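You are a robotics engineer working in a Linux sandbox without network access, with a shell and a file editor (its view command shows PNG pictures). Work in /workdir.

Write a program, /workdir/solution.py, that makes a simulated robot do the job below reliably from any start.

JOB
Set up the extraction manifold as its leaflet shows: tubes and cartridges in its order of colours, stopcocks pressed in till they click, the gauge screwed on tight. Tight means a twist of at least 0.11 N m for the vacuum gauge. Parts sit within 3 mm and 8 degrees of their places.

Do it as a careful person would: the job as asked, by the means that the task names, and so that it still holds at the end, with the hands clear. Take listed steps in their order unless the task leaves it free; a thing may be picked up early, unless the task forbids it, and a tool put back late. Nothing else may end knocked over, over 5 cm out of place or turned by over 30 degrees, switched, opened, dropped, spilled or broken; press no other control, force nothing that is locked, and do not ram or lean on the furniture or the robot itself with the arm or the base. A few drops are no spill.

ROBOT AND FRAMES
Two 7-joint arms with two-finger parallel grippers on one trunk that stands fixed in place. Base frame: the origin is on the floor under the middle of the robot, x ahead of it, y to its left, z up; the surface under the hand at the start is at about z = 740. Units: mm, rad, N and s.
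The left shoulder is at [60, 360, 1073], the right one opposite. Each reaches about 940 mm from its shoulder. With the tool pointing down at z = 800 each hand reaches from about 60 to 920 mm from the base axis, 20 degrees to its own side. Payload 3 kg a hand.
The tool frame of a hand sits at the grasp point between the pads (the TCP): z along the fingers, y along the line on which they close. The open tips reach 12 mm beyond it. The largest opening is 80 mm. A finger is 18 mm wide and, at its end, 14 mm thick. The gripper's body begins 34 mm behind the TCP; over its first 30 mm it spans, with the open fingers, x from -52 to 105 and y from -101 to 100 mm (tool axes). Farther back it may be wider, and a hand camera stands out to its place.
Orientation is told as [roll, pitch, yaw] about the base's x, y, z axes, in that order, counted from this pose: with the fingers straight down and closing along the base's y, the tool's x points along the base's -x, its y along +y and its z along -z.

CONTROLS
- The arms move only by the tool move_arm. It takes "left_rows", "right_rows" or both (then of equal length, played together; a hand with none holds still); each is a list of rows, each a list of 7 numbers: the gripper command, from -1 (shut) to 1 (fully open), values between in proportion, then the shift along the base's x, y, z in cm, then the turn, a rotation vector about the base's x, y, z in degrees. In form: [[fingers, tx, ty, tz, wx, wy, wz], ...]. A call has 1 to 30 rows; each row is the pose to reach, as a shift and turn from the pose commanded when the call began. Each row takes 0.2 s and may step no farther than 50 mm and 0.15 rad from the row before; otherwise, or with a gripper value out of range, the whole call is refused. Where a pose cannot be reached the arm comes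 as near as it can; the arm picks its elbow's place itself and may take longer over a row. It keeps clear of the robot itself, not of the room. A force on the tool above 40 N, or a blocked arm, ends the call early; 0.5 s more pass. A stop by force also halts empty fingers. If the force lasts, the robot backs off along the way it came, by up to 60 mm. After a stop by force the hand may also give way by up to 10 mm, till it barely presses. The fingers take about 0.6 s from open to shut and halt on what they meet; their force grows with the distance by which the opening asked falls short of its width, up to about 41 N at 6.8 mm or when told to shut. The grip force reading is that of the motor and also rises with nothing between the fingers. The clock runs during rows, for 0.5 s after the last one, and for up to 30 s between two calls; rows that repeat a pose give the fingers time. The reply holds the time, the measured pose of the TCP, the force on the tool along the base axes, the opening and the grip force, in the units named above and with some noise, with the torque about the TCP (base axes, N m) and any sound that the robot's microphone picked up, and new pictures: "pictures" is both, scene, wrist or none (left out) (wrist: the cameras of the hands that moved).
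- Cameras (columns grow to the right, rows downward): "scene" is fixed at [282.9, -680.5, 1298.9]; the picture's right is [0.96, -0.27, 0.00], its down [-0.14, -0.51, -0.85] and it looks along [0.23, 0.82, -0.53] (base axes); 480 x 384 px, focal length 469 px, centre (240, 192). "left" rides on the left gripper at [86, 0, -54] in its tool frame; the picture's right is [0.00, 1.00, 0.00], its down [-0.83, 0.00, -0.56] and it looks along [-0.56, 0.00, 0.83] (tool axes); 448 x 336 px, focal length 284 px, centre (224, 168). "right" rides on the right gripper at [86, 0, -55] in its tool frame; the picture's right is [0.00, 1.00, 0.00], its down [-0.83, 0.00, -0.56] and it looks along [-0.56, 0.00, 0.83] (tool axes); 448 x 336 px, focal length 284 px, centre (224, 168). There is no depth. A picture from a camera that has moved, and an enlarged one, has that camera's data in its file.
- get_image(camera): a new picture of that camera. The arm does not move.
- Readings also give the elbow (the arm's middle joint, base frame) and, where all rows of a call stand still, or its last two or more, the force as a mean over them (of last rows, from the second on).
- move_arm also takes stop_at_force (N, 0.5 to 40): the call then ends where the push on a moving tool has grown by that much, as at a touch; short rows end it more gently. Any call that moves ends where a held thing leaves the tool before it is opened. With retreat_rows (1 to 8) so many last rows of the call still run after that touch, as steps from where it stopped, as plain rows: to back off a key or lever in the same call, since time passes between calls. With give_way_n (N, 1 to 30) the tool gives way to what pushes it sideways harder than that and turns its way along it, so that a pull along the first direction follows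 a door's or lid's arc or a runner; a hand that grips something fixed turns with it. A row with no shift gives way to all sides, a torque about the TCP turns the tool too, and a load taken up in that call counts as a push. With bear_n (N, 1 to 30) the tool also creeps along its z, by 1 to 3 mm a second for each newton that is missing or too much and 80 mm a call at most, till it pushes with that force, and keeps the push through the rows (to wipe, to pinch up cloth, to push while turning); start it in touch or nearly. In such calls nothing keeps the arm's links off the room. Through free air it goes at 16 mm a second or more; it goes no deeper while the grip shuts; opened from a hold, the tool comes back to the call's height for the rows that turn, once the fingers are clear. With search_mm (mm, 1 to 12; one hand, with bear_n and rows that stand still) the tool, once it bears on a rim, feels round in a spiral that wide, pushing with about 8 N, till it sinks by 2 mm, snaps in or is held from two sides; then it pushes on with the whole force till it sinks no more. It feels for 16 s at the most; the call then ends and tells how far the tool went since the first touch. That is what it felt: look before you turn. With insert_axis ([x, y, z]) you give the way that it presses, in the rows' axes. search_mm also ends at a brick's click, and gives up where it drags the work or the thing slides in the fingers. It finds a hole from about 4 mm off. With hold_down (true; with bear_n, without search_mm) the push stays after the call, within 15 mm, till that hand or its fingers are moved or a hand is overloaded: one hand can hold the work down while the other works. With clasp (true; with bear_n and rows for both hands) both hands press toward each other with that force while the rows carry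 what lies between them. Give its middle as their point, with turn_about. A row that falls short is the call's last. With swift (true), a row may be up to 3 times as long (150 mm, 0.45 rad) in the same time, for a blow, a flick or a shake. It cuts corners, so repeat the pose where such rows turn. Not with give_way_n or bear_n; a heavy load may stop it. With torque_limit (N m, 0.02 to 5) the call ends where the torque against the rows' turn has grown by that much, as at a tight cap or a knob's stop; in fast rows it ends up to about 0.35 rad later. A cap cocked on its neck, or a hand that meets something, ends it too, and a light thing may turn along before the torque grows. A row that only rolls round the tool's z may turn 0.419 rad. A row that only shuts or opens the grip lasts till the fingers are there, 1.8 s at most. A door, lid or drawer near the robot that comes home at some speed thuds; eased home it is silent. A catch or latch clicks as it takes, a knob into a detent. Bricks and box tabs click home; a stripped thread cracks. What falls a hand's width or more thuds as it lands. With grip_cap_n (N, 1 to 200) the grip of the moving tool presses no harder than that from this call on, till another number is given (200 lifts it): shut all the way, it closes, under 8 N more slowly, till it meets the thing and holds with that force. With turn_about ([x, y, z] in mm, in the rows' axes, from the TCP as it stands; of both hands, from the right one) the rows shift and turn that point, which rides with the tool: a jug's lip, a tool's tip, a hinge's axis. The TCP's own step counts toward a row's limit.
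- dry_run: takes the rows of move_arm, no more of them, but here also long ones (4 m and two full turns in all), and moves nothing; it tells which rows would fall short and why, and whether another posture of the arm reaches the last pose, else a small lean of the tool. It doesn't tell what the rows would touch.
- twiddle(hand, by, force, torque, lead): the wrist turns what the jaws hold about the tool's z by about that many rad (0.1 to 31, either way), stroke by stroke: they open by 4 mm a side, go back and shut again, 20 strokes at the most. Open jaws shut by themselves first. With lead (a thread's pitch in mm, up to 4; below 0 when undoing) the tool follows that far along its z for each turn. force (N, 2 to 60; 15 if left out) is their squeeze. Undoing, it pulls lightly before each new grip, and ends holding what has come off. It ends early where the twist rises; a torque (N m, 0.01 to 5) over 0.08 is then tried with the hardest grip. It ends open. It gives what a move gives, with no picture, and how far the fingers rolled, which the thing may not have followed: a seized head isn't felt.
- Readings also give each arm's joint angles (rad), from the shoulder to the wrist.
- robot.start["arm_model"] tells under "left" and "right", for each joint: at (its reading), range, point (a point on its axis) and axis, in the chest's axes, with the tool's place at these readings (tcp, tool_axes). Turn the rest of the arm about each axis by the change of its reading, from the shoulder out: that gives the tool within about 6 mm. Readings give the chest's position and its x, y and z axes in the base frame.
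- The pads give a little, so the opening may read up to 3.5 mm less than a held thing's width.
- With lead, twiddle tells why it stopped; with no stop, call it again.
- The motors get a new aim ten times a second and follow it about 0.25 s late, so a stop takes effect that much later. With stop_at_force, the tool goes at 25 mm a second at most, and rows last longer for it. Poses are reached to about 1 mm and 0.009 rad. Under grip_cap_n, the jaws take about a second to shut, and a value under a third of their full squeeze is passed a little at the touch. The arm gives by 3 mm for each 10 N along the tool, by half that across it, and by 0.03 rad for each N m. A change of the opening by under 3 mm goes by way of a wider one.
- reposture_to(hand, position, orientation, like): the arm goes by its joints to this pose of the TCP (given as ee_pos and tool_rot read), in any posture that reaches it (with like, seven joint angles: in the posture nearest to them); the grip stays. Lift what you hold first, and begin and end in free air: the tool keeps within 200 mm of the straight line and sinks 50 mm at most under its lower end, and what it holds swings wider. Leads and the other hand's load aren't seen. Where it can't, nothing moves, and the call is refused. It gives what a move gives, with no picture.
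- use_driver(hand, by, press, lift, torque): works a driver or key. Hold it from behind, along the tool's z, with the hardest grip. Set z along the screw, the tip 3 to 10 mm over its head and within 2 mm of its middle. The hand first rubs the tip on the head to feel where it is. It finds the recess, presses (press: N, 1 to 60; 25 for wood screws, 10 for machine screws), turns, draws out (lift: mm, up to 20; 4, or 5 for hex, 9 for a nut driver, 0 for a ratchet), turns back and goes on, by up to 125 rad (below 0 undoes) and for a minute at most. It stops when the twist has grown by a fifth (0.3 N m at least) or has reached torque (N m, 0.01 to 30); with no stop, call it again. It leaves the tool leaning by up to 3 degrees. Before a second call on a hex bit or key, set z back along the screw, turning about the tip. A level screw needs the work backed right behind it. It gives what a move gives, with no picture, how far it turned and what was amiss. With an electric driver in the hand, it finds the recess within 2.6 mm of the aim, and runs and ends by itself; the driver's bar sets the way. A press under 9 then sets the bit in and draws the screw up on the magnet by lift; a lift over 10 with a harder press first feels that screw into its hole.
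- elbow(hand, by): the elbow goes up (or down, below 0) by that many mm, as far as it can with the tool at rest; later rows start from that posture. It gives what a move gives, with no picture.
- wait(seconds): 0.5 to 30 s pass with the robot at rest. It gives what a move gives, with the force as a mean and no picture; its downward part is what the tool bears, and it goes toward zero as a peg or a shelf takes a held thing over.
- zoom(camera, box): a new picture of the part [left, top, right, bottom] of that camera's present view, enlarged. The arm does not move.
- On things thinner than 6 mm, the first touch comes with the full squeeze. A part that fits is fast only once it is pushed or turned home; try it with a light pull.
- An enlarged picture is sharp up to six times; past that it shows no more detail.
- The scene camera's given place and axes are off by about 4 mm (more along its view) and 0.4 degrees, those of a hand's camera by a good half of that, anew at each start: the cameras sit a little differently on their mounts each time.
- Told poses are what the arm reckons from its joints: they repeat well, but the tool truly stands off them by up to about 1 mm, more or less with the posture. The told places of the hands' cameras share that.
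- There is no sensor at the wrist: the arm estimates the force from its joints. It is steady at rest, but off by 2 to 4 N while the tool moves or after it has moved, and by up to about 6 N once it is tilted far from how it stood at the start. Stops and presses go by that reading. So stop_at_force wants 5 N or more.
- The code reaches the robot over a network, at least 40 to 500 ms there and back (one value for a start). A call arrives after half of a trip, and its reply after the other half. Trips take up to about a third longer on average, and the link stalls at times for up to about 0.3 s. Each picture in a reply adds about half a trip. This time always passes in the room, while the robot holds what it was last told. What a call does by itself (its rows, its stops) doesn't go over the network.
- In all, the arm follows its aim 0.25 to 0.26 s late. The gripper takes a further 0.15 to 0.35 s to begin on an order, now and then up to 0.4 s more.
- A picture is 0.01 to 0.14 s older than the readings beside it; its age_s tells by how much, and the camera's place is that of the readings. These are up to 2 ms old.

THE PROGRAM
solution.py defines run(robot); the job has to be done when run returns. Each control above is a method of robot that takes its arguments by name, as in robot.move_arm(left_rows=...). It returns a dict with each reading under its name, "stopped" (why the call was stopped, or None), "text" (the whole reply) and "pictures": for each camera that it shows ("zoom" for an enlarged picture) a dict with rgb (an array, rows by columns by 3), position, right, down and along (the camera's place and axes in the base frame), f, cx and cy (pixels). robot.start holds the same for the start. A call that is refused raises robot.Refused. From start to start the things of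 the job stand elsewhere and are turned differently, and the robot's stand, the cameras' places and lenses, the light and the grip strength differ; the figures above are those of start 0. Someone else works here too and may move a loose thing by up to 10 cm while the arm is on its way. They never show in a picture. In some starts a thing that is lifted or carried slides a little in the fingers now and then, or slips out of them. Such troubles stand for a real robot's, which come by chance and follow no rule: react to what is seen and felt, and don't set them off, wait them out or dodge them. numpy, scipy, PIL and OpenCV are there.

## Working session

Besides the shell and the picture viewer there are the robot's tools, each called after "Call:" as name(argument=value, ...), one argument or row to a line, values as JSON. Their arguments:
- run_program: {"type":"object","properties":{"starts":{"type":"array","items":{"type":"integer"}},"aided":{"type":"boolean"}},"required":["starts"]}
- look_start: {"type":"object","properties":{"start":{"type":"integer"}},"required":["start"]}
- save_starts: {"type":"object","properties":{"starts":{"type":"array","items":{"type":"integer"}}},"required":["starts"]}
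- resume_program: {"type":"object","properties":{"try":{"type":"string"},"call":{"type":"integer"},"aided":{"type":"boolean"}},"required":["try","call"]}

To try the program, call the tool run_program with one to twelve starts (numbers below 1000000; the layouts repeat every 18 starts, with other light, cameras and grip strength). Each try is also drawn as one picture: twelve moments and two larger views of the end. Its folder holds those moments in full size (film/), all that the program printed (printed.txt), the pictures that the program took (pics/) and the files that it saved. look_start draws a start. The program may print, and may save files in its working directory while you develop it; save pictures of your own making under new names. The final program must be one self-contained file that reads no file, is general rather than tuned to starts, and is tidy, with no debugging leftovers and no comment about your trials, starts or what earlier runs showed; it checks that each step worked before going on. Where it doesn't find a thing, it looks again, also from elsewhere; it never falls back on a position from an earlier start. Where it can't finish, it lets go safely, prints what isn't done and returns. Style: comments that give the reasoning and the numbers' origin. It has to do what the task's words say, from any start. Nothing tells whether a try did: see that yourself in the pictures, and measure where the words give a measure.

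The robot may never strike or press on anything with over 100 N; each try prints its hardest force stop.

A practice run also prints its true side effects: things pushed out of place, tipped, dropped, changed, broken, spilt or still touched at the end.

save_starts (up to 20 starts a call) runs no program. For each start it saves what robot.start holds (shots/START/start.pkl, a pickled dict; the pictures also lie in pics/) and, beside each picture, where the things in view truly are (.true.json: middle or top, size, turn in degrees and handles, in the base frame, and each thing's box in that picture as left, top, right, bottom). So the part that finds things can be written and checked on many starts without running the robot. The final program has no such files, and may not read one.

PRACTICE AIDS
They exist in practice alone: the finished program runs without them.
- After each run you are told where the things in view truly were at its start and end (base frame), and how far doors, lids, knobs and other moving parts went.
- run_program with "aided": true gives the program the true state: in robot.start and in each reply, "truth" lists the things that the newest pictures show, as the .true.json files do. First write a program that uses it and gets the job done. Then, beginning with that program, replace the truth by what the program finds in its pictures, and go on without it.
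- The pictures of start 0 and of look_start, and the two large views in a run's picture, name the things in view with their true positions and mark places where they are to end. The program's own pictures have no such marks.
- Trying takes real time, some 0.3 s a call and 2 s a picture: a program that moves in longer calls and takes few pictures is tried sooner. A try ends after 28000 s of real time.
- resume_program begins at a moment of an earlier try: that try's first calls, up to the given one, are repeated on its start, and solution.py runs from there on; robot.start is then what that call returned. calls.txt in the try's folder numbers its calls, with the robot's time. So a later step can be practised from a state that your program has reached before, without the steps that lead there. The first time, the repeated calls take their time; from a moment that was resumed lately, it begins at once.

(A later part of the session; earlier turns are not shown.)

```bash
cd /workdir && cat src/e_bench.py src/f_mover.py && cat tmp/t38.py
```

```text
# --------------------------------------------------------------------------------------------------
# What stands on the bench, and how a hand gets to it
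# --------------------------------------------------------------------------------------------------

# For the parts that may lie on their side: the barrel's radius, the stretch of it that the pads may
# hold, and where along it they should be for the part to be stood up.
BARRELS = {'stopcock': (7.0, (0, 25), (18, 23)), 'cartridge': (7.8, (0, 64), (42, 52)),
           'tube': (8.0, (0, 100), (78, 92))}


class Thing:
    def __init__(self, kind, shape, colour=None):
        self.kind, self.shape, self.colour = kind, shape, colour
        self.name = f'{colour} {kind}' if colour else kind
        self.T = None                   # its pose, as long as that is known
        self.last = None                # where it was when it was lost
        self.source = None              # the pose from which it was last lifted
        self.placed = False
        self.slender = kind in BARRELS
        self.bulk = TANK_BULK if shape is TANK else shape.solids
        self.skin = np.concatenate([solid.skin(2.5 if self.slender else 8) for solid in self.bulk])
        # The point on its axis about which it is looked for and turned: the middle of its coloured stretch.
        self.core = Z * {'stopcock': 12.5, 'cartridge': 39, 'tube': 75}.get(kind, 0)

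    @property
    def upright(self):
        return angle(self.T[:3, 2], Z) < 25

    @property
    def from_hole(self):
        return self.slender and self.source is not None and angle(self.source[:3, 2], Z) < 25

    @property
    def middle(self):
        return carry(self.T, self.core)

    def points(self, margin=0.0):
        """Points that enclose it with a margin."""
        return np.concatenate([carry(self.T, self.skin) + margin * way for way in (X, Y, Z, -X, -Y, -Z)])

    def solids(self):
        return [] if self.T is None else [solid.at(self.T) for solid in self.bulk]

    def lose(self):
        if self.T is not None:
            self.T, self.last, self.placed = None, self.middle, False


class Room:
    """The obstacles and the floors under them as they stand at one moment."""

    def __init__(self, solids, floors):
        self.solids, self.floors, self.reliefs = solids, floors, {}

    def relief(self, margin, over_floor=None):
        over_floor = margin if over_floor is None else over_floor
        if (margin, over_floor) not in self.reliefs:
            solids = [solid.grown(margin) for solid in self.solids] + [solid.grown(over_floor) for solid in self.floors]
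            self.reliefs[margin, over_floor] = Relief(solids, TABLE + over_floor)
        return self.reliefs[margin, over_floor]


class Bench:
    def __init__(self):
        self.tray, self.leaflet = Thing('tray', TRAY), Thing('leaflet', LEAFLET)
        self.tank, self.carrier = Thing('tank', TANK), Thing('carrier', CARRIER)
        self.lid, self.gauge = Thing('lid', LID), Thing('gauge', GAUGE)
        self.tubes = [Thing('tube', TUBES[colour], colour) for colour in COLOURS]
        self.stopcocks = [Thing('stopcock', STOPCOCK) for _ in PLACES]
        self.cartridges = [Thing('cartridge', CARTRIDGES[colour], colour) for colour in COLOURS]
        self.parts = [self.carrier, *self.tubes, self.lid, *self.stopcocks, *self.cartridges, self.gauge]
        self.order = None               # the leaflet's colours, from left to right
        self.home = self.berth = None   # the pose in which the tank belongs, and the one that it is bound for

    def room(self, but=(), finished=False):
        """The room without some things; if `finished`, with the whole manifold, and with the tank's way."""
        things = [thing for thing in (self.leaflet, self.tank, *self.parts) if thing not in but]
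        solids = self.tray.solids()[5:] + [solid for thing in things for solid in thing.solids()]
        if finished:
            way = [self.berth + share * (self.tank.T - self.berth) for share in (0, 1 / 3, 2 / 3)]
            solids += [solid.at(self.home) for solid in MANIFOLD_BULK]
            solids += [solid.at(T) for T in way for solid in TANK_BULK if self.berth is not self.home]
        return Room(solids, self.tray.solids()[:5])

    def mounted(self):
        return [part for part in self.parts if part.placed]

    def stand_tank(self, T):
        """Takes note that the tank, with all that is in it, stands in this pose."""
        change = T @ inverse(self.tank.T)
        for thing in (self.tank, *self.mounted()):
            thing.T = change @ thing.T

    def scattered(self):
        """The small parts that are known to lie about."""
        return [part for part in self.parts if part.T is not None and not part.placed
                and (part is self.gauge or part.slender and not part.upright)]

    def ground(self, points):
        """The height of what a part would lie on at these points: table, tray, rim or the closed lid."""
        heights = np.full(np.shape(points)[:-1], TABLE)
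        for solid in self.tray.solids()[:5] + self.lid.solids()[:self.lid.placed]:
            enter, leave = solid.span(points * (X + Y), Z)
            heights = np.where(enter < leave, np.maximum(heights, leave), heights)
        return heights

    def level(self, points, axis=None):
        """Whether the ground is equally high under the points."""
        return np.ptp(self.ground(points), axis=axis) < 1

    def resting(self, part, T):
        """The pose of a lying part once it has sunk and tipped until its middle is as low as the ground allows."""
        rods = [solid for solid in part.bulk if solid.round]
        stations = np.concatenate([solid.T[2, 3] + solid.half[2] * np.linspace(-1, 1, 12) for solid in rods])
        balance = (stations.min() + stations.max()) / 2
        middle, way = carry(T, balance * Z), unit(T[:3, 2] * (X + Y))
        ground = self.ground(middle + np.outer(stations - balance, way))
        ground[ground > self.ground(middle) + 10] = TABLE           # beside the lid, not on it
        slopes = np.radians(np.arange(-40, 40.1, 0.4))
        least = ground + np.repeat([solid.half[0] for solid in rods], 12)
        heights = (least - np.outer(slopes, stations - balance)).max(1)
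        k = (heights + 0.01 * np.abs(slopes)).argmin()
        R = about(np.cross(way, Z), np.degrees(slopes[k] - np.arcsin(T[2, 2]))) @ T[:3, :3]
        return pose(np.r_[middle[:2], heights[k]] - balance * R[:, 2], R)

    def lying_poses(self, part, point):
        """The ways in which a slender part may lie at this point.

        A stopcock rolls till its handle touches, 16 degrees under the level, on either side.
        """
        for yaw, roll in itertools.product(range(0, 360, 10), (74, -74) if part.kind == 'stopcock' else (0,)):
            R = about(Z, yaw) @ about(Y, 90) @ about(Z, roll)
            yield self.resting(part, pose(point - R @ part.core, R))


def from_tank(T, point):
    """How far a hand that reaches down to the point is from the tank, if that stands in this pose."""
    return min(solid.distance(carry(inverse(T), point + 60 * Z)) for solid in TANK_BULK)


def swept(solids, ways, points):
    """For each of the ways, whether solids that go along it run into the points, or come within 8 mm of them."""
    hits = np.zeros(len(ways), bool)
    for solid, margin in itertools.product(solids, (0, 8)):
        enter, leave = solid.grown(margin).span(points[:, None], -ways)
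        hits |= ((0 < enter) & (enter < leave) & (enter < 1)).any(0)
    return hits


class Grasps:
    """Ways to take a thing: tool poses, the thing's pose in the tool once the pads have squared it up,
    the widths that the fingers must pass and that they shut on, and a cost for each way."""

    def __init__(self, tools, grips, widths, shut, costs):
        self.tools, self.grips, self.widths, self.shut, self.costs = (
            tools, grips, *np.broadcast_arrays(widths, shut, costs))

    def __len__(self):
        return len(self.tools)

    def ranks(self):
        """The numbers of those that can be made, the cheapest first."""
        return np.argsort(self.costs)[:np.isfinite(self.costs).sum()]

    def __getitem__(self, which):
        return Grasps(self.tools[which], self.grips[which], self.widths[which], self.shut[which], self.costs[which])


def poses(places, turns):
    T = np.tile(np.eye(4), (len(turns), 1, 1))
    T[:, :3, 3], T[:, :3, :3] = places, turns
    return T


def turned(order, *degrees):
    return Rotation.from_euler(order, np.column_stack(degrees), degrees=True).as_matrix()


def spun(T, step):
    """The pose, turned about its own z in these steps."""
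    return T @ poses(0, turned('Z', np.arange(0, 360, step)))


# How a standing thing is held: the TCP's height on it, its width there, the hand's yaws (at 0 the fingers
# close along its y), and how far the hand may lean. The pads stay over a stopcock's handle.
HOLDS = {'carrier': (108, 14, (90, 270), 25), 'lid': (35.5, 14, (0, 180), 25), 'tank': (118, 8, (90, 270), 15),
         'tube': (99, 16, (90, 270), 15), 'stopcock': (25, 14, (90, 270), 8), 'gauge': (33, 40, range(0, 360, 15), 25)}


def top_grasps(thing, x=0.0):
    """Grasps from above on a standing thing, this far from its axis."""
    height, width, yaws, most = HOLDS[thing.kind]
    yaw, lean = np.transpose([(yaw, lean) for yaw in yaws for lean in (0, -8, 8, -15, 15, -25, 25) if abs(lean) <= most])
    local = poses((x, 0, height), turned('ZY', yaw, lean) @ DOWN)
    return Grasps(thing.T @ local, np.linalg.inv(local), width, width, np.abs(lean) / 10)


PAD = box((-9.5, 9.5), (-99, 99), (-6, 12.7))           # all that lies between the pads, with 0.5 mm to spare
FINGER = box((-9.5, 9.5), (-99, 99), (-34, 12.7))


def side_grasps(thing, to_stand, settings):
    """Grasps on a lying part: fit to stand it up with, or else just to shift it with.

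    A grasp is skewed about the upright, leans toward the part's top, has a station along the part and
    goes aside of it, is rolled about it, stays short of the full depth, and may be turned round. In a
    skewed one the part swings square to the pads as they shut, unless they meet its two ends.
    """
    radius, stretch, _ = BARRELS[thing.kind]
    skew, lean, station, aside, roll, short, flip = settings.T
    skew, flip = skew.clip(-90, 90), 180 * (flip > 0)
    axis = thing.T[:3, 2]
    across = unit(np.cross(Z, axis))
    lying = np.column_stack([axis, across, np.cross(axis, across)])
    # The pad is 18 by 17.7 mm with its middle 3.35 mm past the TCP. Its lowest corner goes 5.5 mm under the axis.
    height = 9 * np.abs(np.sin(np.radians(lean))) + 8.85 * np.cos(np.radians(lean)) - 5.5 + short

    def tools(skews, asides):
        rolled = lying @ turned('ZX', skews, roll)
        turns = rolled @ turned('YZ', lean, flip) @ DOWN
        middle = station[:, None] * axis + asides[:, None] * rolled[..., 0] + height[:, None] * rolled[..., 2]
        return poses(thing.T[:3, 3] + middle - 3.35 * turns[..., 2], turns)

    taken, grips = tools(skew, aside), np.linalg.inv(tools(0 * skew, 0 * aside)) @ thing.T
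    # The fingers are centred on all that they must pass on their way down.
    skin = riding(np.linalg.inv(taken) @ thing.T, thing.skin)
    enter, leave = FINGER.span(skin, -taken[:, None, 2, :3] * (1, 0, 1))
    low, high = (sign * np.where((enter < leave) & (leave > 0), sign * skin[..., 1], 0).max(1) for sign in (-1, 1))
    taken[:, :3, 3] += taken[:, :3, 1] * (low + high)[:, None] / 2
    ticks = np.arange(stretch[0] + 0.5, stretch[1])[:, None] * Z
    inside = [-PAD.distance(riding(T, ticks)) for T in (grips, np.linalg.inv(taken) @ thing.T)]
    held = (np.array(inside) > 0.5).sum(2).min(0)           # mm of the barrel between the pads
    costs = np.abs(roll) / 10 + short / 2 + np.abs(aside) / 6 + np.maximum(13 - held, 0) / 3
    sound = held >= 7
    if to_stand:
        squared = riding(grips, thing.skin)
        sound &= ~((PAD.distance(squared) < 0) & (np.abs(squared[..., 1]) > radius + 0.3)).any(1)
        costs += np.abs(skew) / 6 + np.abs(lean - 40) / 20          # the more it leans, the less the hand tilts later
    else:
        costs += np.abs(skew) / 25 + np.abs(lean) / 40 + np.abs(station - np.mean(stretch)) / 15
    if thing.kind != 'stopcock':
        # A long part shoots out of pads that meet it askew at an end. It is taken well within its
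        # barrel, or else by both ends with its axis safely inside the pads.
        within = np.abs(station - np.mean(stretch)) < np.ptp(stretch) / 2 - 8 - 0.35 * np.abs(skew)
        sound &= (np.abs(skew) < 45) & within | (np.abs(skew) > 86) & (inside[1].min(1) > 3)
    return Grasps(taken, grips, high - low, 2 * radius, np.where(sound, costs, np.inf))


def fingers_free(relief, tools, gaps):
    free, gaps = np.zeros(len(tools), bool), np.ceil(gaps)
    for gap in np.unique(gaps):
        free[gaps == gap] = relief.rise(tools[gaps == gap], finger_skin(gap)) < 0
    return free


SLACKS = (5.0, 3.0, 1.5, 0.7)           # mm to spare on either side of a finger; the arm misses a pose by up to 1


def roomy(room, grasps):
    """The grasps, opened as wide as the room allows and costing the more the tighter that is."""
    slacks = np.zeros(len(grasps))
    hopeful = np.flatnonzero(grasps.costs < np.inf)
    hopeful = hopeful[room.relief(SLACKS[-1], 0.8).rise(grasps.tools[hopeful], finger_skin(16)[::7]) < 0]
    hopeful = hopeful[room.relief(4).rise(grasps.tools[hopeful], HAND) < 0]
    for slack in SLACKS:
        left = hopeful[(slacks[hopeful] == 0) & (grasps.widths[hopeful] + 2 * slack <= 80)]
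        for share in (1, 0.66, 0.33, 0):            # all along the fingers' way as they shut
            gaps = share * (grasps.widths[left] + 2 * slack) + (1 - share) * grasps.shut[left]
            left = left[fingers_free(room.relief(slack, 0.8), grasps.tools[left], gaps)]
        slacks[left] = slack
    costs = np.where(slacks > 0, grasps.costs + 7.5 / np.maximum(slacks, SLACKS[-1]), np.inf)
    return Grasps(grasps.tools, grasps.grips, grasps.widths + 2 * slacks, grasps.shut, costs)


def lying_grasps(thing, to_stand, room, seed):
    """Random side grasps. In a tight spot few of them have room, so more are tried near the best of those."""
    _, stretch, stations = BARRELS[thing.kind]
    # For each setting its range, and the share of grasps that leave it at zero.
    if to_stand:        # with the camera over the tip, so that it shows the tip going in
        ranges = (-16, 16, 0.6), (-4, 48, 0), (*stations, 0), (0, 0, 0), (-18, 18, 0.5), (0, 3, 0.6), (0, 0, 0)
    else:               # a tenth each are square to the part and along it
        ranges = (-110, 110, 0.1), (-48, 48, 0.2), (*stretch, 0), (-6, 6, 0.5), (-18, 18, 0.5), (0, 3, 0.6), (-1, 1, 0)
    (low, high, plain), random, size = np.transpose(ranges), np.random.default_rng(seed), (1200 if to_stand else 6000, 7)
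    settings = random.uniform(low, high, size) * (random.random(size) >= plain)
    for _ in range(3):
        grasps = roomy(room, side_grasps(thing, to_stand, settings))
        settings = settings[grasps.ranks()]
        if not len(settings) or grasps.costs.min() < 3.5:
            break
        steps = random.normal(0, (3, 6, 2, 1, 3, 0.7, 0), (1200, 7)) * (random.random((1200, 7)) < 0.6)
        settings = np.r_[settings[:600], np.clip(np.resize(settings[:20], steps.shape) + steps, low, high)]
    return grasps


def strain(arm, tools, room):
    """A cost for each tool pose: none where the arm is at ease and on its own side, infinite where it
    cannot take the pose, or not 40 mm above it, or not with its forearm clear."""
    if not len(tools):
        return np.zeros(0)
    joints, margin = arm.solve(tools)
    margin = np.minimum(margin, arm.solve(pose(40 * Z) @ tools, joints)[1])
    forearm = arm.forearm(joints)
    free = (room.relief(0).under(forearm) < forearm[..., 2] - 15).all(1)
    # Reaching 75 degrees across, as seen from its shoulder, an arm meets the other one.
    ways = np.stack([tools[:, :3, 3], forearm[:, 0]]) - arm.pivots[1]
    across = np.degrees(np.arctan2(-arm.side * ways[..., 1], ways[..., 0])).max(0)
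    # With the sixth joint near zero the fifth and the last one line up, and must spin for small moves.
    twist = 3 * np.maximum(np.abs(joints[:, 4]) - 1.6, 0) + 4 * np.maximum(0.7 - joints[:, 5], 0)
    costs = 10 * np.maximum(0.4 - margin, 0) + np.maximum(across - 35, 0) / 15 + twist
    for goal in arm.balked:
        costs += [5 * (apart(goal, tool) < 100) for tool in tools]
    return np.where(free & (margin > 0.06) & (np.abs(joints[:, 4]) < 2.2) & (across < 62), costs, np.inf)


def route(arm, goal, relief, points):
    """Tool poses that lead up, across and down to the goal, no higher than the relief demands.

    The tool turns as it would if the joints went straight to their goal, so that none runs into its
    end. If the arm cannot do that along a straight line, the tool also bends its way as they would
    have it. Returns None if the arm cannot follow either.
    """
    end = arm.solve([goal])[0][0]
    way = goal[:3, 3] - arm.tool[:3, 3]
    count = 4 * int(max(np.linalg.norm(way) / 44, np.abs(end - arm.joints)[[0, 4, 5, 6]].sum() / 0.2) + 1)
    shares = np.linspace(0, 1, count + 1)[:, None]
    joints = arm.joints + shares * (end - arm.joints)
    bent = arm.kinematics(joints)[0]
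    straight = poses(arm.tool[:3, 3] + shares * way, bent[:, :3, :3])
    if arm.off(pose(arm.tool[:3, 3], goal[:3, :3])) < 60:
        turn = rotvec(goal[:3, :3] @ arm.tool[:3, :3].T)
        straight[:, :3, :3] = Rotation.from_rotvec(shares * turn).as_matrix() @ arm.tool[:3, :3]
    for path in (straight, bent):
        path[0], path[-1] = arm.tool, goal
        rise = relief.rise(path, points)
        needed = maximum_filter1d(np.where(rise > 0, path[:, 2, 3] + rise, 0), 9)       # every fourth pose is a row
        heights = np.maximum(path[:, 2, 3], needed)
        path[:, 2, 3] = np.minimum(np.maximum.accumulate(heights), np.maximum.accumulate(heights[::-1])[::-1])
        if (arm.solve(path[4::4], joints[4::4])[1] > 0.01).all():
            return [*path[::4], goal]
    return None


# --------------------------------------------------------------------------------------------------
# Getting about: one arm works at a time, and the other one waits at its own side
# --------------------------------------------------------------------------------------------------

HIGH = 1130.0           # a tool at this height is clear of everything; the leaflet reaches to 1005


class Mover:
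    def __init__(self, robot, bench):
        self.bench, self.arms, self.parked = bench, (Arm(robot, 'left'), Arm(robot, 'right')), set()

    def glide(self, arm, goal, opening=None):
        """Takes the tool to a pose, from above and with 12 mm to spare on the way. Returns whether it got there."""
        points = [HAND, finger_skin(arm.gap), finger_skin(opening or arm.gap)]
        points = np.concatenate(points + ([carry(arm.grip, arm.load.skin)] if arm.load else []))
        path = route(arm, goal, self.bench.room([arm.load]).relief(12), points)
        if path and arm.move(*path, opening=opening):
            raise Trouble(f'the {arm.name} hand was stopped on its way: {arm.reply["stopped"]}')
        return arm.off(goal) < 8

    def retire(self, arm):
        """Takes the tool to its waiting place; if the joints are wound up for that, then by a swing in free air."""
        waiting = pose((330, 560 * arm.side, HIGH), DOWN)
        if not self.glide(arm, waiting):
            arm.move(pose((*arm.tool[:2, 3], max(arm.tool[2, 3], HIGH)), arm.tool[:3, :3]))
            arm.swing(waiting, arm.solve([waiting])[0][0])

    def go(self, arm, goal, opening=None):
        if not self.glide(arm, goal, opening):
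            self.retire(arm)
            if not self.glide(arm, goal, opening):
                arm.balked.append(goal)
                raise Trouble(f'the {arm.name} hand cannot get where it should')

    def park(self, arm):
        if arm not in self.parked:
            self.retire(arm)
            self.parked.add(arm)

    def travel(self, arm, goal, opening=None):
        for other in self.arms:
            if other is not arm:
                self.park(other)
        self.parked.discard(arm)
        self.go(arm, goal, opening)

    def handiest(self, tools, room):
        """The arm that takes one of these tool poses most easily, and that pose."""
        costs = np.array([strain(arm, tools, room) + [arm.off(tool) / 200 for tool in tools] for arm in self.arms])
        if not np.isfinite(costs).any():
            raise Trouble('no hand can get there')
        which, k = np.unravel_index(costs.argmin(), costs.shape)
        return self.arms[which], tools[k]

    def vantage(self, point, distance, way=-Z):
        """Takes a camera to look at a point along that way, or leaning forward from it. Returns its arm."""
        room, points = self.bench.room(), np.concatenate([HAND, finger_skin(80)])
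        for lean in (0, 0.25, 0.5):
            along = unit(way + lean * X)
            tools = spun(pose(point - distance * along, axes(along, Y)), 30) @ inverse(MOUNT)
            try:
                arm, tool = self.handiest(tools[room.relief(20).rise(tools, points) < 0], room)
            except Trouble:
                continue
            self.travel(arm, tool)
            return arm
        raise Trouble('no hand can get there to look')
from st import *
job,b=job_at('025',54,int(sorted(glob.glob('/workdir/runs/025_start54/state04*.pkl'))[1][-8:-4]))
print(sorted(glob.glob('/workdir/runs/025_start54/state04*.pkl')))
arm=job.mover.arms[1]; j=np.array([[-2.117, -1.316, 2.18, 1.1, 0.955, 1.62, -0.176]])
T,J,P,H=arm.kinematics(j); print(T[0,:3,3],P[0].T.round(),H[0].T.round(2),arm.limits)
room=b.room()
for name,jj in (('real',j),('plan',arm.solve(T)[0])):
    f=arm.forearm(jj)[0]
    d=np.array([s.distance(f) for s in room.solids]); k=np.unravel_index(d.argmin(),d.shape)
    print(name,jj.round(2),'elbow',arm.kinematics(jj)[2][0,:,3].round(),'gap',d.min().round(),f[k[1]].round(),k[1],'relief',(f[:,2]-room.relief(4).under(f)).min().round(),(f[:,2]-room.relief(15).under(f)).min().round())
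```

```bash
cd /workdir && cat src/g_eyes.py
```

```text
# --------------------------------------------------------------------------------------------------
# Finding things and measuring them
# --------------------------------------------------------------------------------------------------

# How far a guess may be off, along and about x, y and z: on known level ground, and on any other.
LEVEL, UNEVEN = (5, 5, 0.3, 0.1, 0.1, 3), (5, 5, 3, 1.5, 1.5, 3)
SEEN = 0.25             # a thing that is there has steps under 0.3 to 0.9 of its edges, bare ground under 0.1
# The yaws at which a larger thing is looked for, and a score between those of true and of false finds.
SEARCHES = {'lid': (range(0, 180, 5), 0.55), 'carrier': (range(0, 180, 5), 0.45), 'gauge': ((0,), 0.75)}
# Places to look down on, in the tray's frame. The first two see nearly all of the bench; the others
# see what the tank and the racks hide from those, and the edges.
LOOKOUTS = [(-60, -300, 0), (60, 40, 0), (110, -230, 0), (-170, -90, 0), (-130, 200, 0), (-60, -500, 0), (0, -150, 0)]


def around(points, reach):
    """The corners of level squares round the points."""
    corners = reach * np.array(list(itertools.product((-1, 1), (-1, 1), (0,))))
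    return (np.reshape(points, (-1, 1, 3)) + corners).reshape(-1, 3)


class Eyes:
    def __init__(self, bench, mover):
        self.bench, self.mover = bench, mover

    def survey(self):
        """Finds the tray, the tank, the leaflet with its colours, and as many of the parts as can be seen."""
        bench = self.bench
        for ahead in (520, 640, 420):
            if self.overview(ahead):
                break
        else:
            raise Trouble('the tray with the tank is not to be seen')
        bench.home = bench.berth = bench.tank.T
        self.read_leaflet()
        self.sort_tubes()
        self.look_for(bench.parts)

    def overview(self, ahead):
        """Both cameras look straight down from half a metre over the table, side by side."""
        bench, arms, pictures = self.bench, self.mover.arms, []
        for arm in arms:
            self.mover.go(arm, pose((ahead, 40 + 240 * arm.side, 1260), axes(-Z, Y)) @ inverse(MOUNT), 80)
            pictures.append(arm.picture())
            arm.calibrate([arm.lens, pictures[-1]])
        views = [arm.view(picture) for arm, picture in zip(arms, pictures)]
        guesses = [pose((ahead + 80, 80, TABLE + TRAY_DEPTH), about(Z, yaw)) for yaw in range(-30, 31, 3)]
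        score, guess = search(TRAY, guesses, views, (250, 300), 7)[0]
        if score < 0.3:
            return False
        bench.tray.T = fit(TRAY, guess, views, 10, LEVEL)[0]
        for thing in (bench.lid, bench.carrier, bench.gauge):
            self.spot(thing, views, carry(bench.tray.T, (-40, 0, 0)), (300, 450))
        # The cartridge block and the lid are white, which tells each camera's colour cast.
        whites = carry(bench.tray.T, [(-35 + x, -261 + y, 30) for x in (-12, 0, 12) for y in (-42, 0, 42)])
        if bench.lid.T is not None:
            whites = np.r_[whites, carry(bench.lid.T, [(x, y, LID_TOP) for x in (-30, 30) for y in (-80, -50, 50, 80)])]
        for arm, view in zip(arms, views):
            if view.shows(whites).any():
                arm.white = np.median(sample(view.rgb, view.pixels(whites[view.shows(whites)])), 0)
        bench.tank.T = bench.tray.T
        return self.measure(bench.tank, [arm.view(picture) for arm, picture in zip(arms, pictures)], True)

    def read_leaflet(self):
        bench = self.bench
        for aside in (0, -90, 90):
            # It leans behind the tray, and is looked at nearly square on.
            arm = self.mover.vantage(carry(bench.tray.T, (215, aside, 105)), 460, unit((0.75, 0, -0.65)))
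            view = arm.look()
            guesses = [bench.tray.T @ pose((190, 0, -TRAY_DEPTH), about(Z, yaw)) for yaw in range(-20, 21, 2)]
            score, guess = search(LEAFLET, guesses, [view], (110, 300), 5)[0]
            if score < 0.3:
                continue
            bench.leaflet.T = fit(LEAFLET, guess, [view], 8, LEVEL)[0]
            drawn, paper = [carry(bench.leaflet.T, tube) for tube in DRAWN_TUBES], carry(bench.leaflet.T, BARE_PAPER)
            view = arm.look(around([*drawn[0], *drawn[-1], *paper], 30))
            bench.order = colour_order([view.at(tube) - np.median(view.at(paper), 0) for tube in drawn])
            if bench.order:
                return
        raise Trouble("the leaflet's colours cannot be read")

    def sort_tubes(self):
        """Tells the tubes in their rack apart by their labels, seen from above and in front."""
        bench = self.bench
        feet = carry(bench.tray.T, RACK_PLACES)
        for back in (120, 220, 170):
            view = self.mover.vantage(feet.mean(0) - back * X, 400).look()
            labels = [foot + 8 * unit((view.eye - foot) * (1, 1, 0)) + np.arange(60, 92, 4)[:, None] * Z for foot in feet]
            order = colour_order([view.at(label) for label in labels])
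            if order:
                for tube in bench.tubes:
                    tube.T = pose(feet[order.index(tube.colour)], bench.tray.T[:3, :3])
                return
        raise Trouble('the four tubes are not in their rack')

    def look_for(self, things):
        """Looks round until the place of each is known: first where one was last, then everywhere."""
        for thing in things:
            if thing.T is None and thing.from_hole:         # it may have slipped back in
                thing.T, thing.source = thing.source, None
                if not self.present(thing):
                    thing.T = None
        points = [thing.last for thing in things if thing.T is None and thing.last is not None]
        for point in (*points, *carry(self.bench.tray.T, LOOKOUTS)):
            if any(thing.T is None for thing in things):
                for glimpse in self.scan(point, 400):
                    if any(thing.T is None for thing in things) and self.vacant(glimpse):
                        self.scan(glimpse, 280)

    def find(self, *things):
        self.look_for(things)
        for thing in things:
            if thing.T is None:
                raise Trouble(f'the {thing.name} is nowhere to be seen')

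    def vacant(self, point, margin=6, but=None):
        """Whether no known part accounts for what is seen at this point."""
        return all(solid.distance(point) > margin
                   for part in self.bench.parts if part is not but for solid in part.solids())

    def scan(self, place, distance):
        """Looks down on a place for every part that is not known. Returns where some show only in part."""
        bench, glimpses = self.bench, []
        arm = self.mover.vantage(np.r_[place[:2], bench.ground(place)], distance)
        view = arm.look()
        for thing in (bench.lid, bench.carrier, bench.gauge):
            if thing.T is None and not thing.placed:
                self.spot(thing, [view], view.point(view.centre, TABLE + TRAY_DEPTH), 250)
        # Stopcocks come last: by then the ends of the cartridges, which are beige too, are accounted for.
        for alike in (*([part] for part in bench.cartridges + bench.tubes), bench.stopcocks):
            missing = [part for part in alike if part.T is None and not part.placed]
            reach = 55 if alike[0].colour else 30
            for point in self.suspects(missing[0], view) if missing else ():
                if not view.shows(around(point, reach / 2)).all():
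                    glimpses.append(point)
                elif missing and self.vacant(point) and self.locate(missing[0], arm.look(around(point, reach)), point):
                    missing.pop(0)
        return glimpses

    def spot(self, thing, views, middle, span):
        """Searches wide pictures for one of the larger things."""
        yaws, least = SEARCHES[thing.kind]
        guesses = [pose(middle, self.bench.tray.T[:3, :3] @ about(Z, yaw)) for yaw in yaws]
        score, guess = search(thing.shape, guesses, views, span, 5)[0]
        if score > least:
            guess[2, 3] = self.bench.ground(guess[:3, 3])
            thing.T = guess
            if not self.measure(thing, views):
                thing.T = None

    def suspects(self, part, view):
        """The places in a wide picture that have the part's colour and, roughly, its outline."""
        bench = self.bench
        for floor in (TABLE + 4, bench.ground(bench.lid.middle)) if bench.lid.placed else (TABLE + 4,):
            points = spots(view, part.colour or part.kind, floor + 8, bench.room([part]).solids)
            within = np.abs(carry(inverse(bench.tray.T), points) - (-30, -50, 0)) < (330, 560, np.inf)
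            for point in points[within.all(1) & (np.abs(bench.ground(points) - floor) < 8)][:12]:
                if search(part.shape, bench.lying_poses(part, point), [view], 16, 2.7)[0][0] > 0.2:
                    yield point

    def settle(self, part, guess, view):
        """The best fit of a lying part from a rough guess, and its share. On the tray's rim it may lie tipped."""
        bench, screens, fits = self.bench, self.bench.room([part]).solids, []
        # It goes along the line of sight to the height at which it would rest there.
        found = carry(guess, part.core)
        middle = view.point(view.pixels(found), carry(bench.resting(part, guess), part.core)[2])
        guess = bench.resting(part, shifted(guess, middle - found))
        level, basis = bench.level(around(carry(guess, part.skin), 4)), axes(Z, guess[:3, 2])
        spread = (4, 4, 0.5, 5, 1, 6) if level else (4, 4, 1.5, 20, 5, 6)
        for tip in (0,) if level else (0, -8, 8, -16, 16):
            T = nudged(guess, np.r_[0, 0, 0, tip * basis[:, 1]], middle)
            for reach in (6, 3):
                T, share = fit(part.shape, T, [view], reach, spread, basis, screens, part.core)
            # A fit that reaches into another thing by more than the 1.5 mm that the two may be off is less likely.
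            depth = -min(solid.distance(carry(T, part.skin)).min() for solid in screens)
            fits.append((T, share - abs(tip) / 1000 - np.clip(depth - 1.5, 0, 3) / 30))
        return max(fits, key=lambda hit: hit[1])

    def locate(self, part, view, point):
        """Fits a lying part near this point, whichever way it lies. Returns whether it is there.

        Its middle looks the same from both ends, so the best find is set against itself turned round.
        """
        guess = search(part.shape, self.bench.lying_poses(part, point), [view], 18, 2)[0][1]
        first = self.settle(part, guess, view)
        second = self.settle(part, first[0] @ pose(2 * part.core, about(X, 180)), view)
        T, share = max(first, second, key=lambda hit: hit[1])
        found = share > SEEN + 0.05 and self.vacant(carry(T, part.core), 3, part)
        if found:
            part.T = T
        return found

    def measure(self, thing, views, afar=False):
        """Fits a thing anew, within some 8 mm of where it was. Returns whether it is there.

        The tank shows too faintly to be told from other things except as a whole; so only from afar is it
        looked for farther off, and it is never given up for lost.
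        """
        bench = self.bench
        if not thing.upright:
            return self.locate(thing, views[0], thing.middle)
        span, most = (100, 15) if afar and thing is bench.tank else (8, 6)
        turns = {'stopcock': range(-30, 31, 6), 'tank': range(-most, most + 1, 3), 'lid': range(-6, 7, 3),
                 'carrier': range(-6, 7, 3)}.get(thing.kind, (0,))
        guess = search(thing.shape, [thing.T @ pose(R=about(Z, turn)) for turn in turns], views, span, 2 + span // 50)[0][1]
        sunk = thing.placed and thing.kind in ('carrier', 'tube')           # those show through the glass
        # Its height is known, unless it reaches onto the tray's rim or has yet to be shown to sit right down.
        level = thing.kind != 'cartridge' and (thing.placed or thing is bench.tank or bench.level(thing.points(3)))
        T, share = fit(thing.shape, guess, views, 4, LEVEL if level else UNEVEN,
                       screens=bench.room([thing, bench.tank] if sunk else [thing]).solids)
        if share > SEEN and thing is bench.tank:
            bench.stand_tank(T)
        elif share > SEEN:
            thing.T = T
        return share > SEEN

    def present(self, thing, arm=None):
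        """Measures a thing from where this arm is, and failing that, from two other places."""
        points = thing.points(12 if thing.upright else 22)
        if arm and self.measure(thing, [arm.look(points)]):
            return True
        ways = (0, 0, -1), (0.4, 0, -0.9)
        if thing.slender and thing.upright:         # only from the side does it show that it stands
            ways = (0.8, 0, -0.6), (0, 0, -1) if thing.kind == 'tube' else (0.6, 0.35, -0.7)
        lookers = (self.mover.vantage(thing.middle, 200 if thing.slender else 320, unit(way)) for way in ways)
        return any(self.measure(thing, [looker.look(points)], True) for looker in lookers)

    def inspect(self, thing, arm=None):
        if not self.present(thing, arm):
            if thing is not self.bench.tank:
                thing.lose()
            raise Trouble(f'the {thing.name} is not where it should be')

    def measure_grip(self, arm, socket=None):
        """Fits the held thing in the hand, where it lies square between the pads but may have slid.

        The stopcock that it is to go into is fitted in the same picture, so that the errors of arm
        and camera drop out of the way from one to the other. Returns whether the held thing was made out.
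        """
        thing, fits = arm.load, []
        view = arm.look(np.concatenate([part.points(6) for part in (thing, socket) if part]))
        basis = axes(thing.T[:3, 2], np.cross(arm.tool[:3, 1], thing.T[:3, 2]))
        for reach, slide, swing in ((2, 1.5, 3), (7, 4, 8)):
            spread = (slide, 0.4, slide, 0.7, swing, 15 if thing.kind == 'stopcock' else 0.7)
            fits.append(fit(thing.shape, thing.T, [view], reach, spread, basis, (), carry(inverse(arm.grip), 3.35 * Z), 4))
        # The far-reaching fit may be drawn to edges behind the thing, so it counts only if it is clearly better.
        # Close to the camera the lid shows too few edges to tell.
        T, share = fits[fits[1][1] > max(fits[0][1] + 0.09, SEEN) and (thing.kind != 'lid' or fits[0][1] <= SEEN)]
        if share > SEEN:
            thing.T, arm.grip = T, inverse(arm.tool) @ T
        if socket:          # the picture tells least about how far away it is
            T, found = fit(socket.shape, socket.T, [view], 3, (0.8, 2, 1, 0.1, 0.1, 3), axes(Z, view.camera[:3, 2]),
                           self.bench.room([socket, self.bench.lid]).solids, rounds=4)
            socket.T = T if found > SEEN else socket.T
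        return share > SEEN
```

```bash
cd /workdir && cat src/h_hands.py
```

```text
# --------------------------------------------------------------------------------------------------
# Single acts: picking a thing up, putting it into its place, laying it elsewhere
# --------------------------------------------------------------------------------------------------

# Where a thing is tried until it goes in, in mm ahead and aside of its aim as the camera sees it. The
# narrowest sockets take a tip that is 1.5 mm off, so tries that lie 2.1 mm apart leave nothing out.
PROBES = [0 * X, 0 * X] + [2.1 * about(Z, turn) @ X for turn in (0, 180, 60, 240, 120, 300)] + [
    3.7 * about(Z, turn) @ X for turn in (0, 180, 30, 210, 150, 330, 90, 270)]


class Seat:
    """The poses in which a thing may be put, and the stopcock that they are on, if any. `entry` tells how
    far over them the thing can first meet a rim, and `end` to where it is lowered: under them, if it is to bear."""

    def __init__(self, poses_, entry, end=-3.0, force=8.0, socket=None):
        self.poses, self.entry, self.end, self.force = np.reshape(poses_, (-1, 4, 4)), entry, end, force
        self.socket = socket
        self.sunk = entry > 100         # in the tank, which the relief takes for solid
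        # It is in when it has gone half way or, where it is not to bear, as far as it was meant to.
        self.leeway = 12 if self.sunk else end + 1.5 if end > 0 else entry / 2


class Plan:
    def __init__(self, cost=np.inf, arm=None, grasp=None, place=None):
        self.cost, self.arm, self.grasp, self.place = cost, arm, grasp, place


def way_out(thing, grip):
    """How the opened hand leaves a thing before it rises, in the tool frame.

    A cartridge's flange is wider than the opened pads, so they first back off it sideways.
    """
    axis = grip[:3, 2]
    return -26 * unit(Z - axis * axis[2]) * (thing.kind == 'cartridge')


class Hands:
    def __init__(self, bench, mover, eyes):
        self.bench, self.mover, self.eyes = bench, mover, eyes
        self.seed = 0                   # of the random grasps; a new one after each trouble

    def grasps(self, thing, seat, room):
        """The ways to take a thing as it lies or stands now: for putting it on the seat, if there is one."""
        if thing.kind == 'tank':
            leads = (seat.poses[0] - thing.T)[:3, 3] @ thing.T[:3, 0] > 0
            return roomy(room, top_grasps(thing, WALL if leads else -WALL))
        if thing.upright:
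            return roomy(room, top_grasps(thing))
        grasps = lying_grasps(thing, seat is not None, room, self.seed)
        if seat and thing.kind == 'stopcock' and not self.bench.level(thing.points(2)):
            grasps.costs = grasps.costs + 4         # on the rim its height is too uncertain for so short a hold
        return grasps

    def plan(self, thing, seat=None, arm=None, room=None):
        """The best arm, grasp and pose on the seat. If an arm is given, it is over the thing already."""
        room, best = room or self.bench.room([thing]), Plan()
        grasps = self.grasps(thing, seat, room)
        ranks = grasps.ranks()
        if seat:            # each then takes long to weigh, so the dearer ones are thinned out to some 80
            ranks = ranks[np.diff(np.floor(15 * np.log(1 + np.arange(len(ranks) + 1)))) > 0]
        for start, hand in itertools.product(range(0, len(ranks), 90), [arm] if arm else self.mover.arms):
            lot = grasps[ranks[start:start + 90]]
            if lot.costs[0] > best.cost - (1 if start else 0):
                break
            costs = lot.costs + strain(hand, lot.tools, room)
            if arm:
                costs += [arm.off(pose(arm.tool[:3, 3], tool[:3, :3])) / 30 for tool in lot.tools]
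            for k in np.argsort(costs)[:40]:
                if costs[k] > best.cost - 0.2 or costs[k] == np.inf:
                    break
                extra, place = self.best_place(hand, thing, lot[k:k + 1], seat, room) if seat else (0, None)
                if costs[k] + extra < best.cost:
                    best = Plan(costs[k] + extra, hand, lot[k:k + 1], place)
        return best

    def best_place(self, arm, thing, grasp, seat, room):
        """The cost of the easiest of the seat's poses for a thing so held, and that pose."""
        grip, tips = grasp.grips[0], finger_skin(grasp.shut[0] + 6)
        tools, out = seat.poses @ inverse(grip), way_out(thing, grip)
        free = room.relief(4).rise(tools, np.r_[HAND, HAND + out]) < 0
        if not seat.sunk:
            free &= room.relief(1.5).rise(tools, np.r_[tips, tips + out / 2, tips + out]) < 0
        if not free.any():
            return np.inf, None
        costs = strain(arm, tools[free], room)
        if out.any():
            costs = np.maximum(costs, strain(arm, tools[free] @ pose(out), room))
        if not seat.sunk:
            costs += 2 * (room.relief(5).rise(tools[free], np.r_[tips, tips + out]) > 0)
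        return costs.min(), seat.poses[free][costs.argmin()]

    def take(self, thing, seat=None):
        """Shuts a hand on a thing. Returns the arm and the pose that the thing is to have on the seat."""
        plan = self.plan(thing, seat)
        if not plan.arm:
            raise Trouble(f'no hand has room to take the {thing.name}')
        arm = plan.arm
        self.mover.travel(arm, shifted(plan.grasp.tools[0], (60 if thing.slender else 90) * Z), plan.grasp.widths[0])
        # Someone may have moved it while the hand was on its way.
        self.eyes.inspect(thing, arm)
        plan = self.plan(thing, seat, arm)
        if not plan.arm:
            raise Trouble(f'the {arm.name} hand has no room to take the {thing.name}')
        tool, width = plan.grasp.tools[0], plan.grasp.shut[0]
        self.mover.travel(arm, shifted(tool, 40 * Z), plan.grasp.widths[0])
        arm.move(shifted(tool, 24 * Z), step=9) or arm.move(tool, step=4, stop_at_force=9)
        if arm.tool[2, 3] > tool[2, 3] + 2.5:           # a touch nearer than that is only the ground
            arm.move(shifted(arm.tool, 45 * Z), step=15)
            self.eyes.inspect(thing)
            raise Trouble(f'the fingers met something on their way down to the {thing.name}')
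        squeeze = 20 if thing.kind == 'tube' else 200           # those are of thin glass
        arm.move(arm.tool if arm.reply['stopped'] else tool, opening=0, hold=3, grip_cap_n=squeeze)
        if arm.gap < width - 5:         # the pads give by up to 3.5 mm
            arm.move(arm.tool, shifted(arm.tool, 45 * Z), step=15, opening=width + 4)
            self.eyes.inspect(thing)
            raise Trouble(f'the fingers missed the {thing.name}')
        if arm.gap < width + 3:         # the pads have squared and centred it
            arm.grip = shifted(plan.grasp.grips[0], carry(inverse(arm.tool), tool[:3, 3]) * (1, 0, 1))
        else:
            arm.grip = inverse(arm.tool) @ thing.T
        return arm, plan.place

    def pick(self, thing, seat=None):
        """Takes a thing and lifts it."""
        arm, place = self.take(thing, seat)
        arm.load, thing.source = thing, arm.tool @ arm.grip
        if thing.kind == 'stopcock' and thing.from_hole:
            # Should it have snapped in, it would take the lid along; a twist of 5 degrees frees it.
            arm.move(nudged(arm.tool, np.r_[0.5 * Z, 11 * Z], thing.middle), hold=1)
        if arm.move(shifted(arm.tool, 45 * Z), step=12):
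            raise Trouble(f'the {thing.name} did not come up')
        return arm, place

    def lower(self, arm, place, force, step):
        """Lowers the held thing toward a pose until it bears with that force."""
        return arm.move(place @ inverse(arm.grip), step=step, stop_at_force=force)

    def insert(self, arm, place, seat):
        """Brings the held thing to its pose on the seat, feeling about for the way in where it meets a rim."""
        thing, height = arm.load, seat.entry + 3
        if not self.eyes.measure_grip(arm):
            raise Trouble(f'the {thing.name} does not sit square in the fingers')
        self.mover.travel(arm, shifted(place, (seat.entry + 12) * Z) @ inverse(arm.grip))
        facing = axes(Z, (arm.tool @ arm.mount)[:3, 2])
        for aside in PROBES:
            self.eyes.measure_grip(arm, seat.socket)        # it may slide on the way, or from being pressed on a rim
            if seat.socket:
                place = pose(carry(seat.socket.T, 25 * Z), place[:3, :3])
            aim = shifted(place, facing @ aside)
            arm.move(shifted(aim, height * Z) @ inverse(arm.grip), step=8, hold=1)
            self.lower(arm, shifted(aim, seat.end * Z), seat.force, 3.5 if seat.sunk else 1.5)
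            short = (thing.T - place)[2, 3]
            if short < seat.leeway:
                return
            height = max(short, min(seat.entry, short + 5)) + 4
            arm.move(shifted(arm.tool, (height - short) * Z))
        raise Trouble(f'the {thing.name} does not go in')

    def let_go(self, arm, rise=60, out=(0, 0, 0)):
        """Opens by 3 mm a side or a little more, and leaves the thing where it is."""
        arm.load = None
        arm.move(arm.tool, opening=max(arm.gap, 15) + 7, hold=2)
        away = arm.tool @ pose(out)
        arm.move(away, shifted(away, 20 * Z), step=10)
        arm.move(shifted(away, rise * Z))

    def put(self, arm, place, seat, rise=60):
        """Inserts the held thing, lets go of it, and looks whether it has stayed."""
        thing = arm.load
        self.insert(arm, place, seat)
        self.let_go(arm, rise, way_out(thing, arm.grip))
        self.check(thing, place, arm)

    def check(self, thing, place, arm=None):
        """Looks whether a thing is at its place. One that stands in a narrow socket can only be turned in it."""
        thing.T, thing.source, thing.placed = place, None, True
        for looker in (arm, None):
            self.eyes.inspect(thing, looker)
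            off = 0 if thing.kind in ('stopcock', 'cartridge') else np.linalg.norm((thing.T - place)[:3, 3])
            if off < 3.5 and (thing.kind != 'stopcock' or angle(thing.T[:3, 0], place[:3, 0]) < 6):
                return
        thing.placed = False
        raise Trouble(f'the {thing.name} is off its place')

    def set_down(self, arm, place):
        thing = arm.load
        self.mover.travel(arm, shifted(place, 16 * Z) @ inverse(arm.grip))
        self.lower(arm, place, 8, 3)
        self.let_go(arm)
        if not thing.slender:           # it has dropped flat on its foot
            thing.T = pose((*thing.T[:2, 3], self.bench.ground(thing.middle)), about(Z, heading(thing.T[:3, 0])))

    def press(self, top):
        """Presses down on a point with the ends of the fingers, at 12 N."""
        arm, tool = self.mover.handiest(spun(pose(top + 16 * Z, DOWN), 30), self.bench.room())
        self.mover.travel(arm, shifted(tool, 10 * Z), 4)
        arm.move(shifted(tool, -14 * Z), step=2, stop_at_force=12)
        arm.move(shifted(tool, 30 * Z), step=15)

    def clear_spot(self, arm, seat):
        """Where to lay the held part, and turned how, for a hand to take it from there to the seat with ease."""
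        bench, part, hands = self.bench, arm.load, self.mover.arms
        room = bench.room([part], finished=True)
        grasps = self.grasps(part, seat, Room([], []))
        grasp = grasps[[grasps.costs.argmin()]]
        now, later = inverse(arm.grip), inverse(grasp.grips[0])
        onward = np.minimum([self.best_place(hand, part, grasp, seat, bench.room([part]))[0] for hand in hands], 20)
        # The tray, and the table for 180 mm on either side of it; the nearest places first.
        grid = np.stack(np.meshgrid(np.arange(-160, 81, 20), np.arange(-540, 521, 20), [0]), -1).reshape(-1, 3)
        places = carry(bench.tray.T, grid)
        places[:, 2] = bench.ground(places)
        places = places[np.argsort(np.linalg.norm(places - part.middle, axis=1))]
        held = np.r_[part.skin, carry(now, finger_skin(arm.gap + 8))]
        lowest = carry(part.T, held)[:, 2].min()
        for space, most in ((60, 3), (35, 8)):          # from all other things, and the strain that will do
            free = places[Relief([solid.grown(space) for solid in room.solids], 0).under(places) == 0]
            for lot in np.split(free, range(60, len(free), 60)):
                steps = [np.r_[(place - part.middle)[:2], place[2] + 1 - lowest, 0, 0, yaw]
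                         for place in lot for yaw in range(0, 360, 30)]
                drops = np.reshape([nudged(part.T, step, part.middle) for step in steps], (-1, 4, 4))
                drops = drops[room.relief(15, 0).rise(drops, held) < 0]
                # The ground must be level under it, and for as far as it may roll.
                drops = drops[bench.level(riding(drops, part.skin[::9])[..., None, :]
                                          + space / 4 * np.array([X, Y, -X, -Y]), (1, 2))]
                for tool in (now, later):
                    drops = drops[room.relief(15, 2).rise(drops @ tool, HAND) < 0]
                taking = [strain(hand, drops @ later, room) + cost for hand, cost in zip(hands, onward - onward.min())]
                costs = strain(arm, drops @ now, room) + np.min(taking, 0)
                if (costs < most).any():
                    return drops[(costs + np.linalg.norm(drops[:, :3, 3] - part.middle, axis=1) / 150).argmin()]
        raise Trouble(f'there is no clear spot for the {part.name}')

    def shift(self, part, seat=None):
        """Lays a part down elsewhere, and finds how it lies there. A port stands in for a seat not yet known."""
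        goal = {'gauge': (0, -143, 76), 'lid': (0, 0, TANK_TOP)}.get(part.kind, (0, PLACES[0], 170))
        arm, _ = self.pick(part)
        self.set_down(arm, self.clear_spot(arm, seat or Seat(spun(self.bench.home @ pose(goal), 30), 0)))
        point = part.middle
        if part.slender:            # it has rolled or swung as the pads let go
            arm = self.mover.vantage(point, 220)
            if not self.eyes.locate(part, arm.look(around(point, 60)), point):
                part.lose()
                raise Trouble(f'the {part.name} did not stay where it was laid')

    def drag(self, place):
        """Draws the tank along the tray by the long wall that leads.

        The pads cannot hold its 18 N level, so it is lifted no more than takes the weight off its feet:
        by 9 mm, of which the arm's sag takes 6. Rows count from the pose that was commanded, so under
        that load all of the move has to be one call. Hanging askew, the tank comes down some 8 mm ahead.
        """
        tank = self.bench.tank
        arm, _ = self.take(tank, Seat(place, TANK_TOP))
        aim = place @ pose(np.clip(carry(inverse(place), tank.T[:3, 3])[0], -8, 8) * X)
        path = [shifted(T, height * Z) for T, height in ((tank.T, 5), (tank.T, 9), (aim, 9), (aim, 4), (aim, 0))]
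        arm.move(*(T @ inverse(arm.grip) for T in path), step=max(apart(tank.T, aim) / 16, 6))
        self.bench.stand_tank(shifted(place, (arm.tool @ arm.grip - aim)[:3, 3] * (1, 1, 0)))
        self.let_go(arm)
        self.eyes.inspect(tank)
        if apart(tank.T, place) > 25:
            raise Trouble('the tank did not follow the hand')

    def put_back(self, arm):
        """Returns the held thing to where it was taken; one that stood in a hole must find that again."""
        thing = arm.load
        if thing.from_hole and self.eyes.measure_grip(arm):
            self.insert(arm, thing.source, Seat(thing.source, *((30, 1) if thing.kind == 'tube' else (7.8, 3))))
            self.let_go(arm)
        else:
            self.set_down(arm, shifted(thing.source, Z))

    def recover(self):
        """After a trouble the hands come up, and are emptied."""
        self.seed += 1
        for arm in self.mover.arms:
            if arm not in self.mover.parked:
                if not arm.load and arm.opening == 0:
                    arm.move(arm.tool, opening=arm.gap + 7, hold=2)
                arm.move(shifted(arm.tool, 40 * Z), step=15)
                if arm.load:
                    self.put_back(arm)
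```

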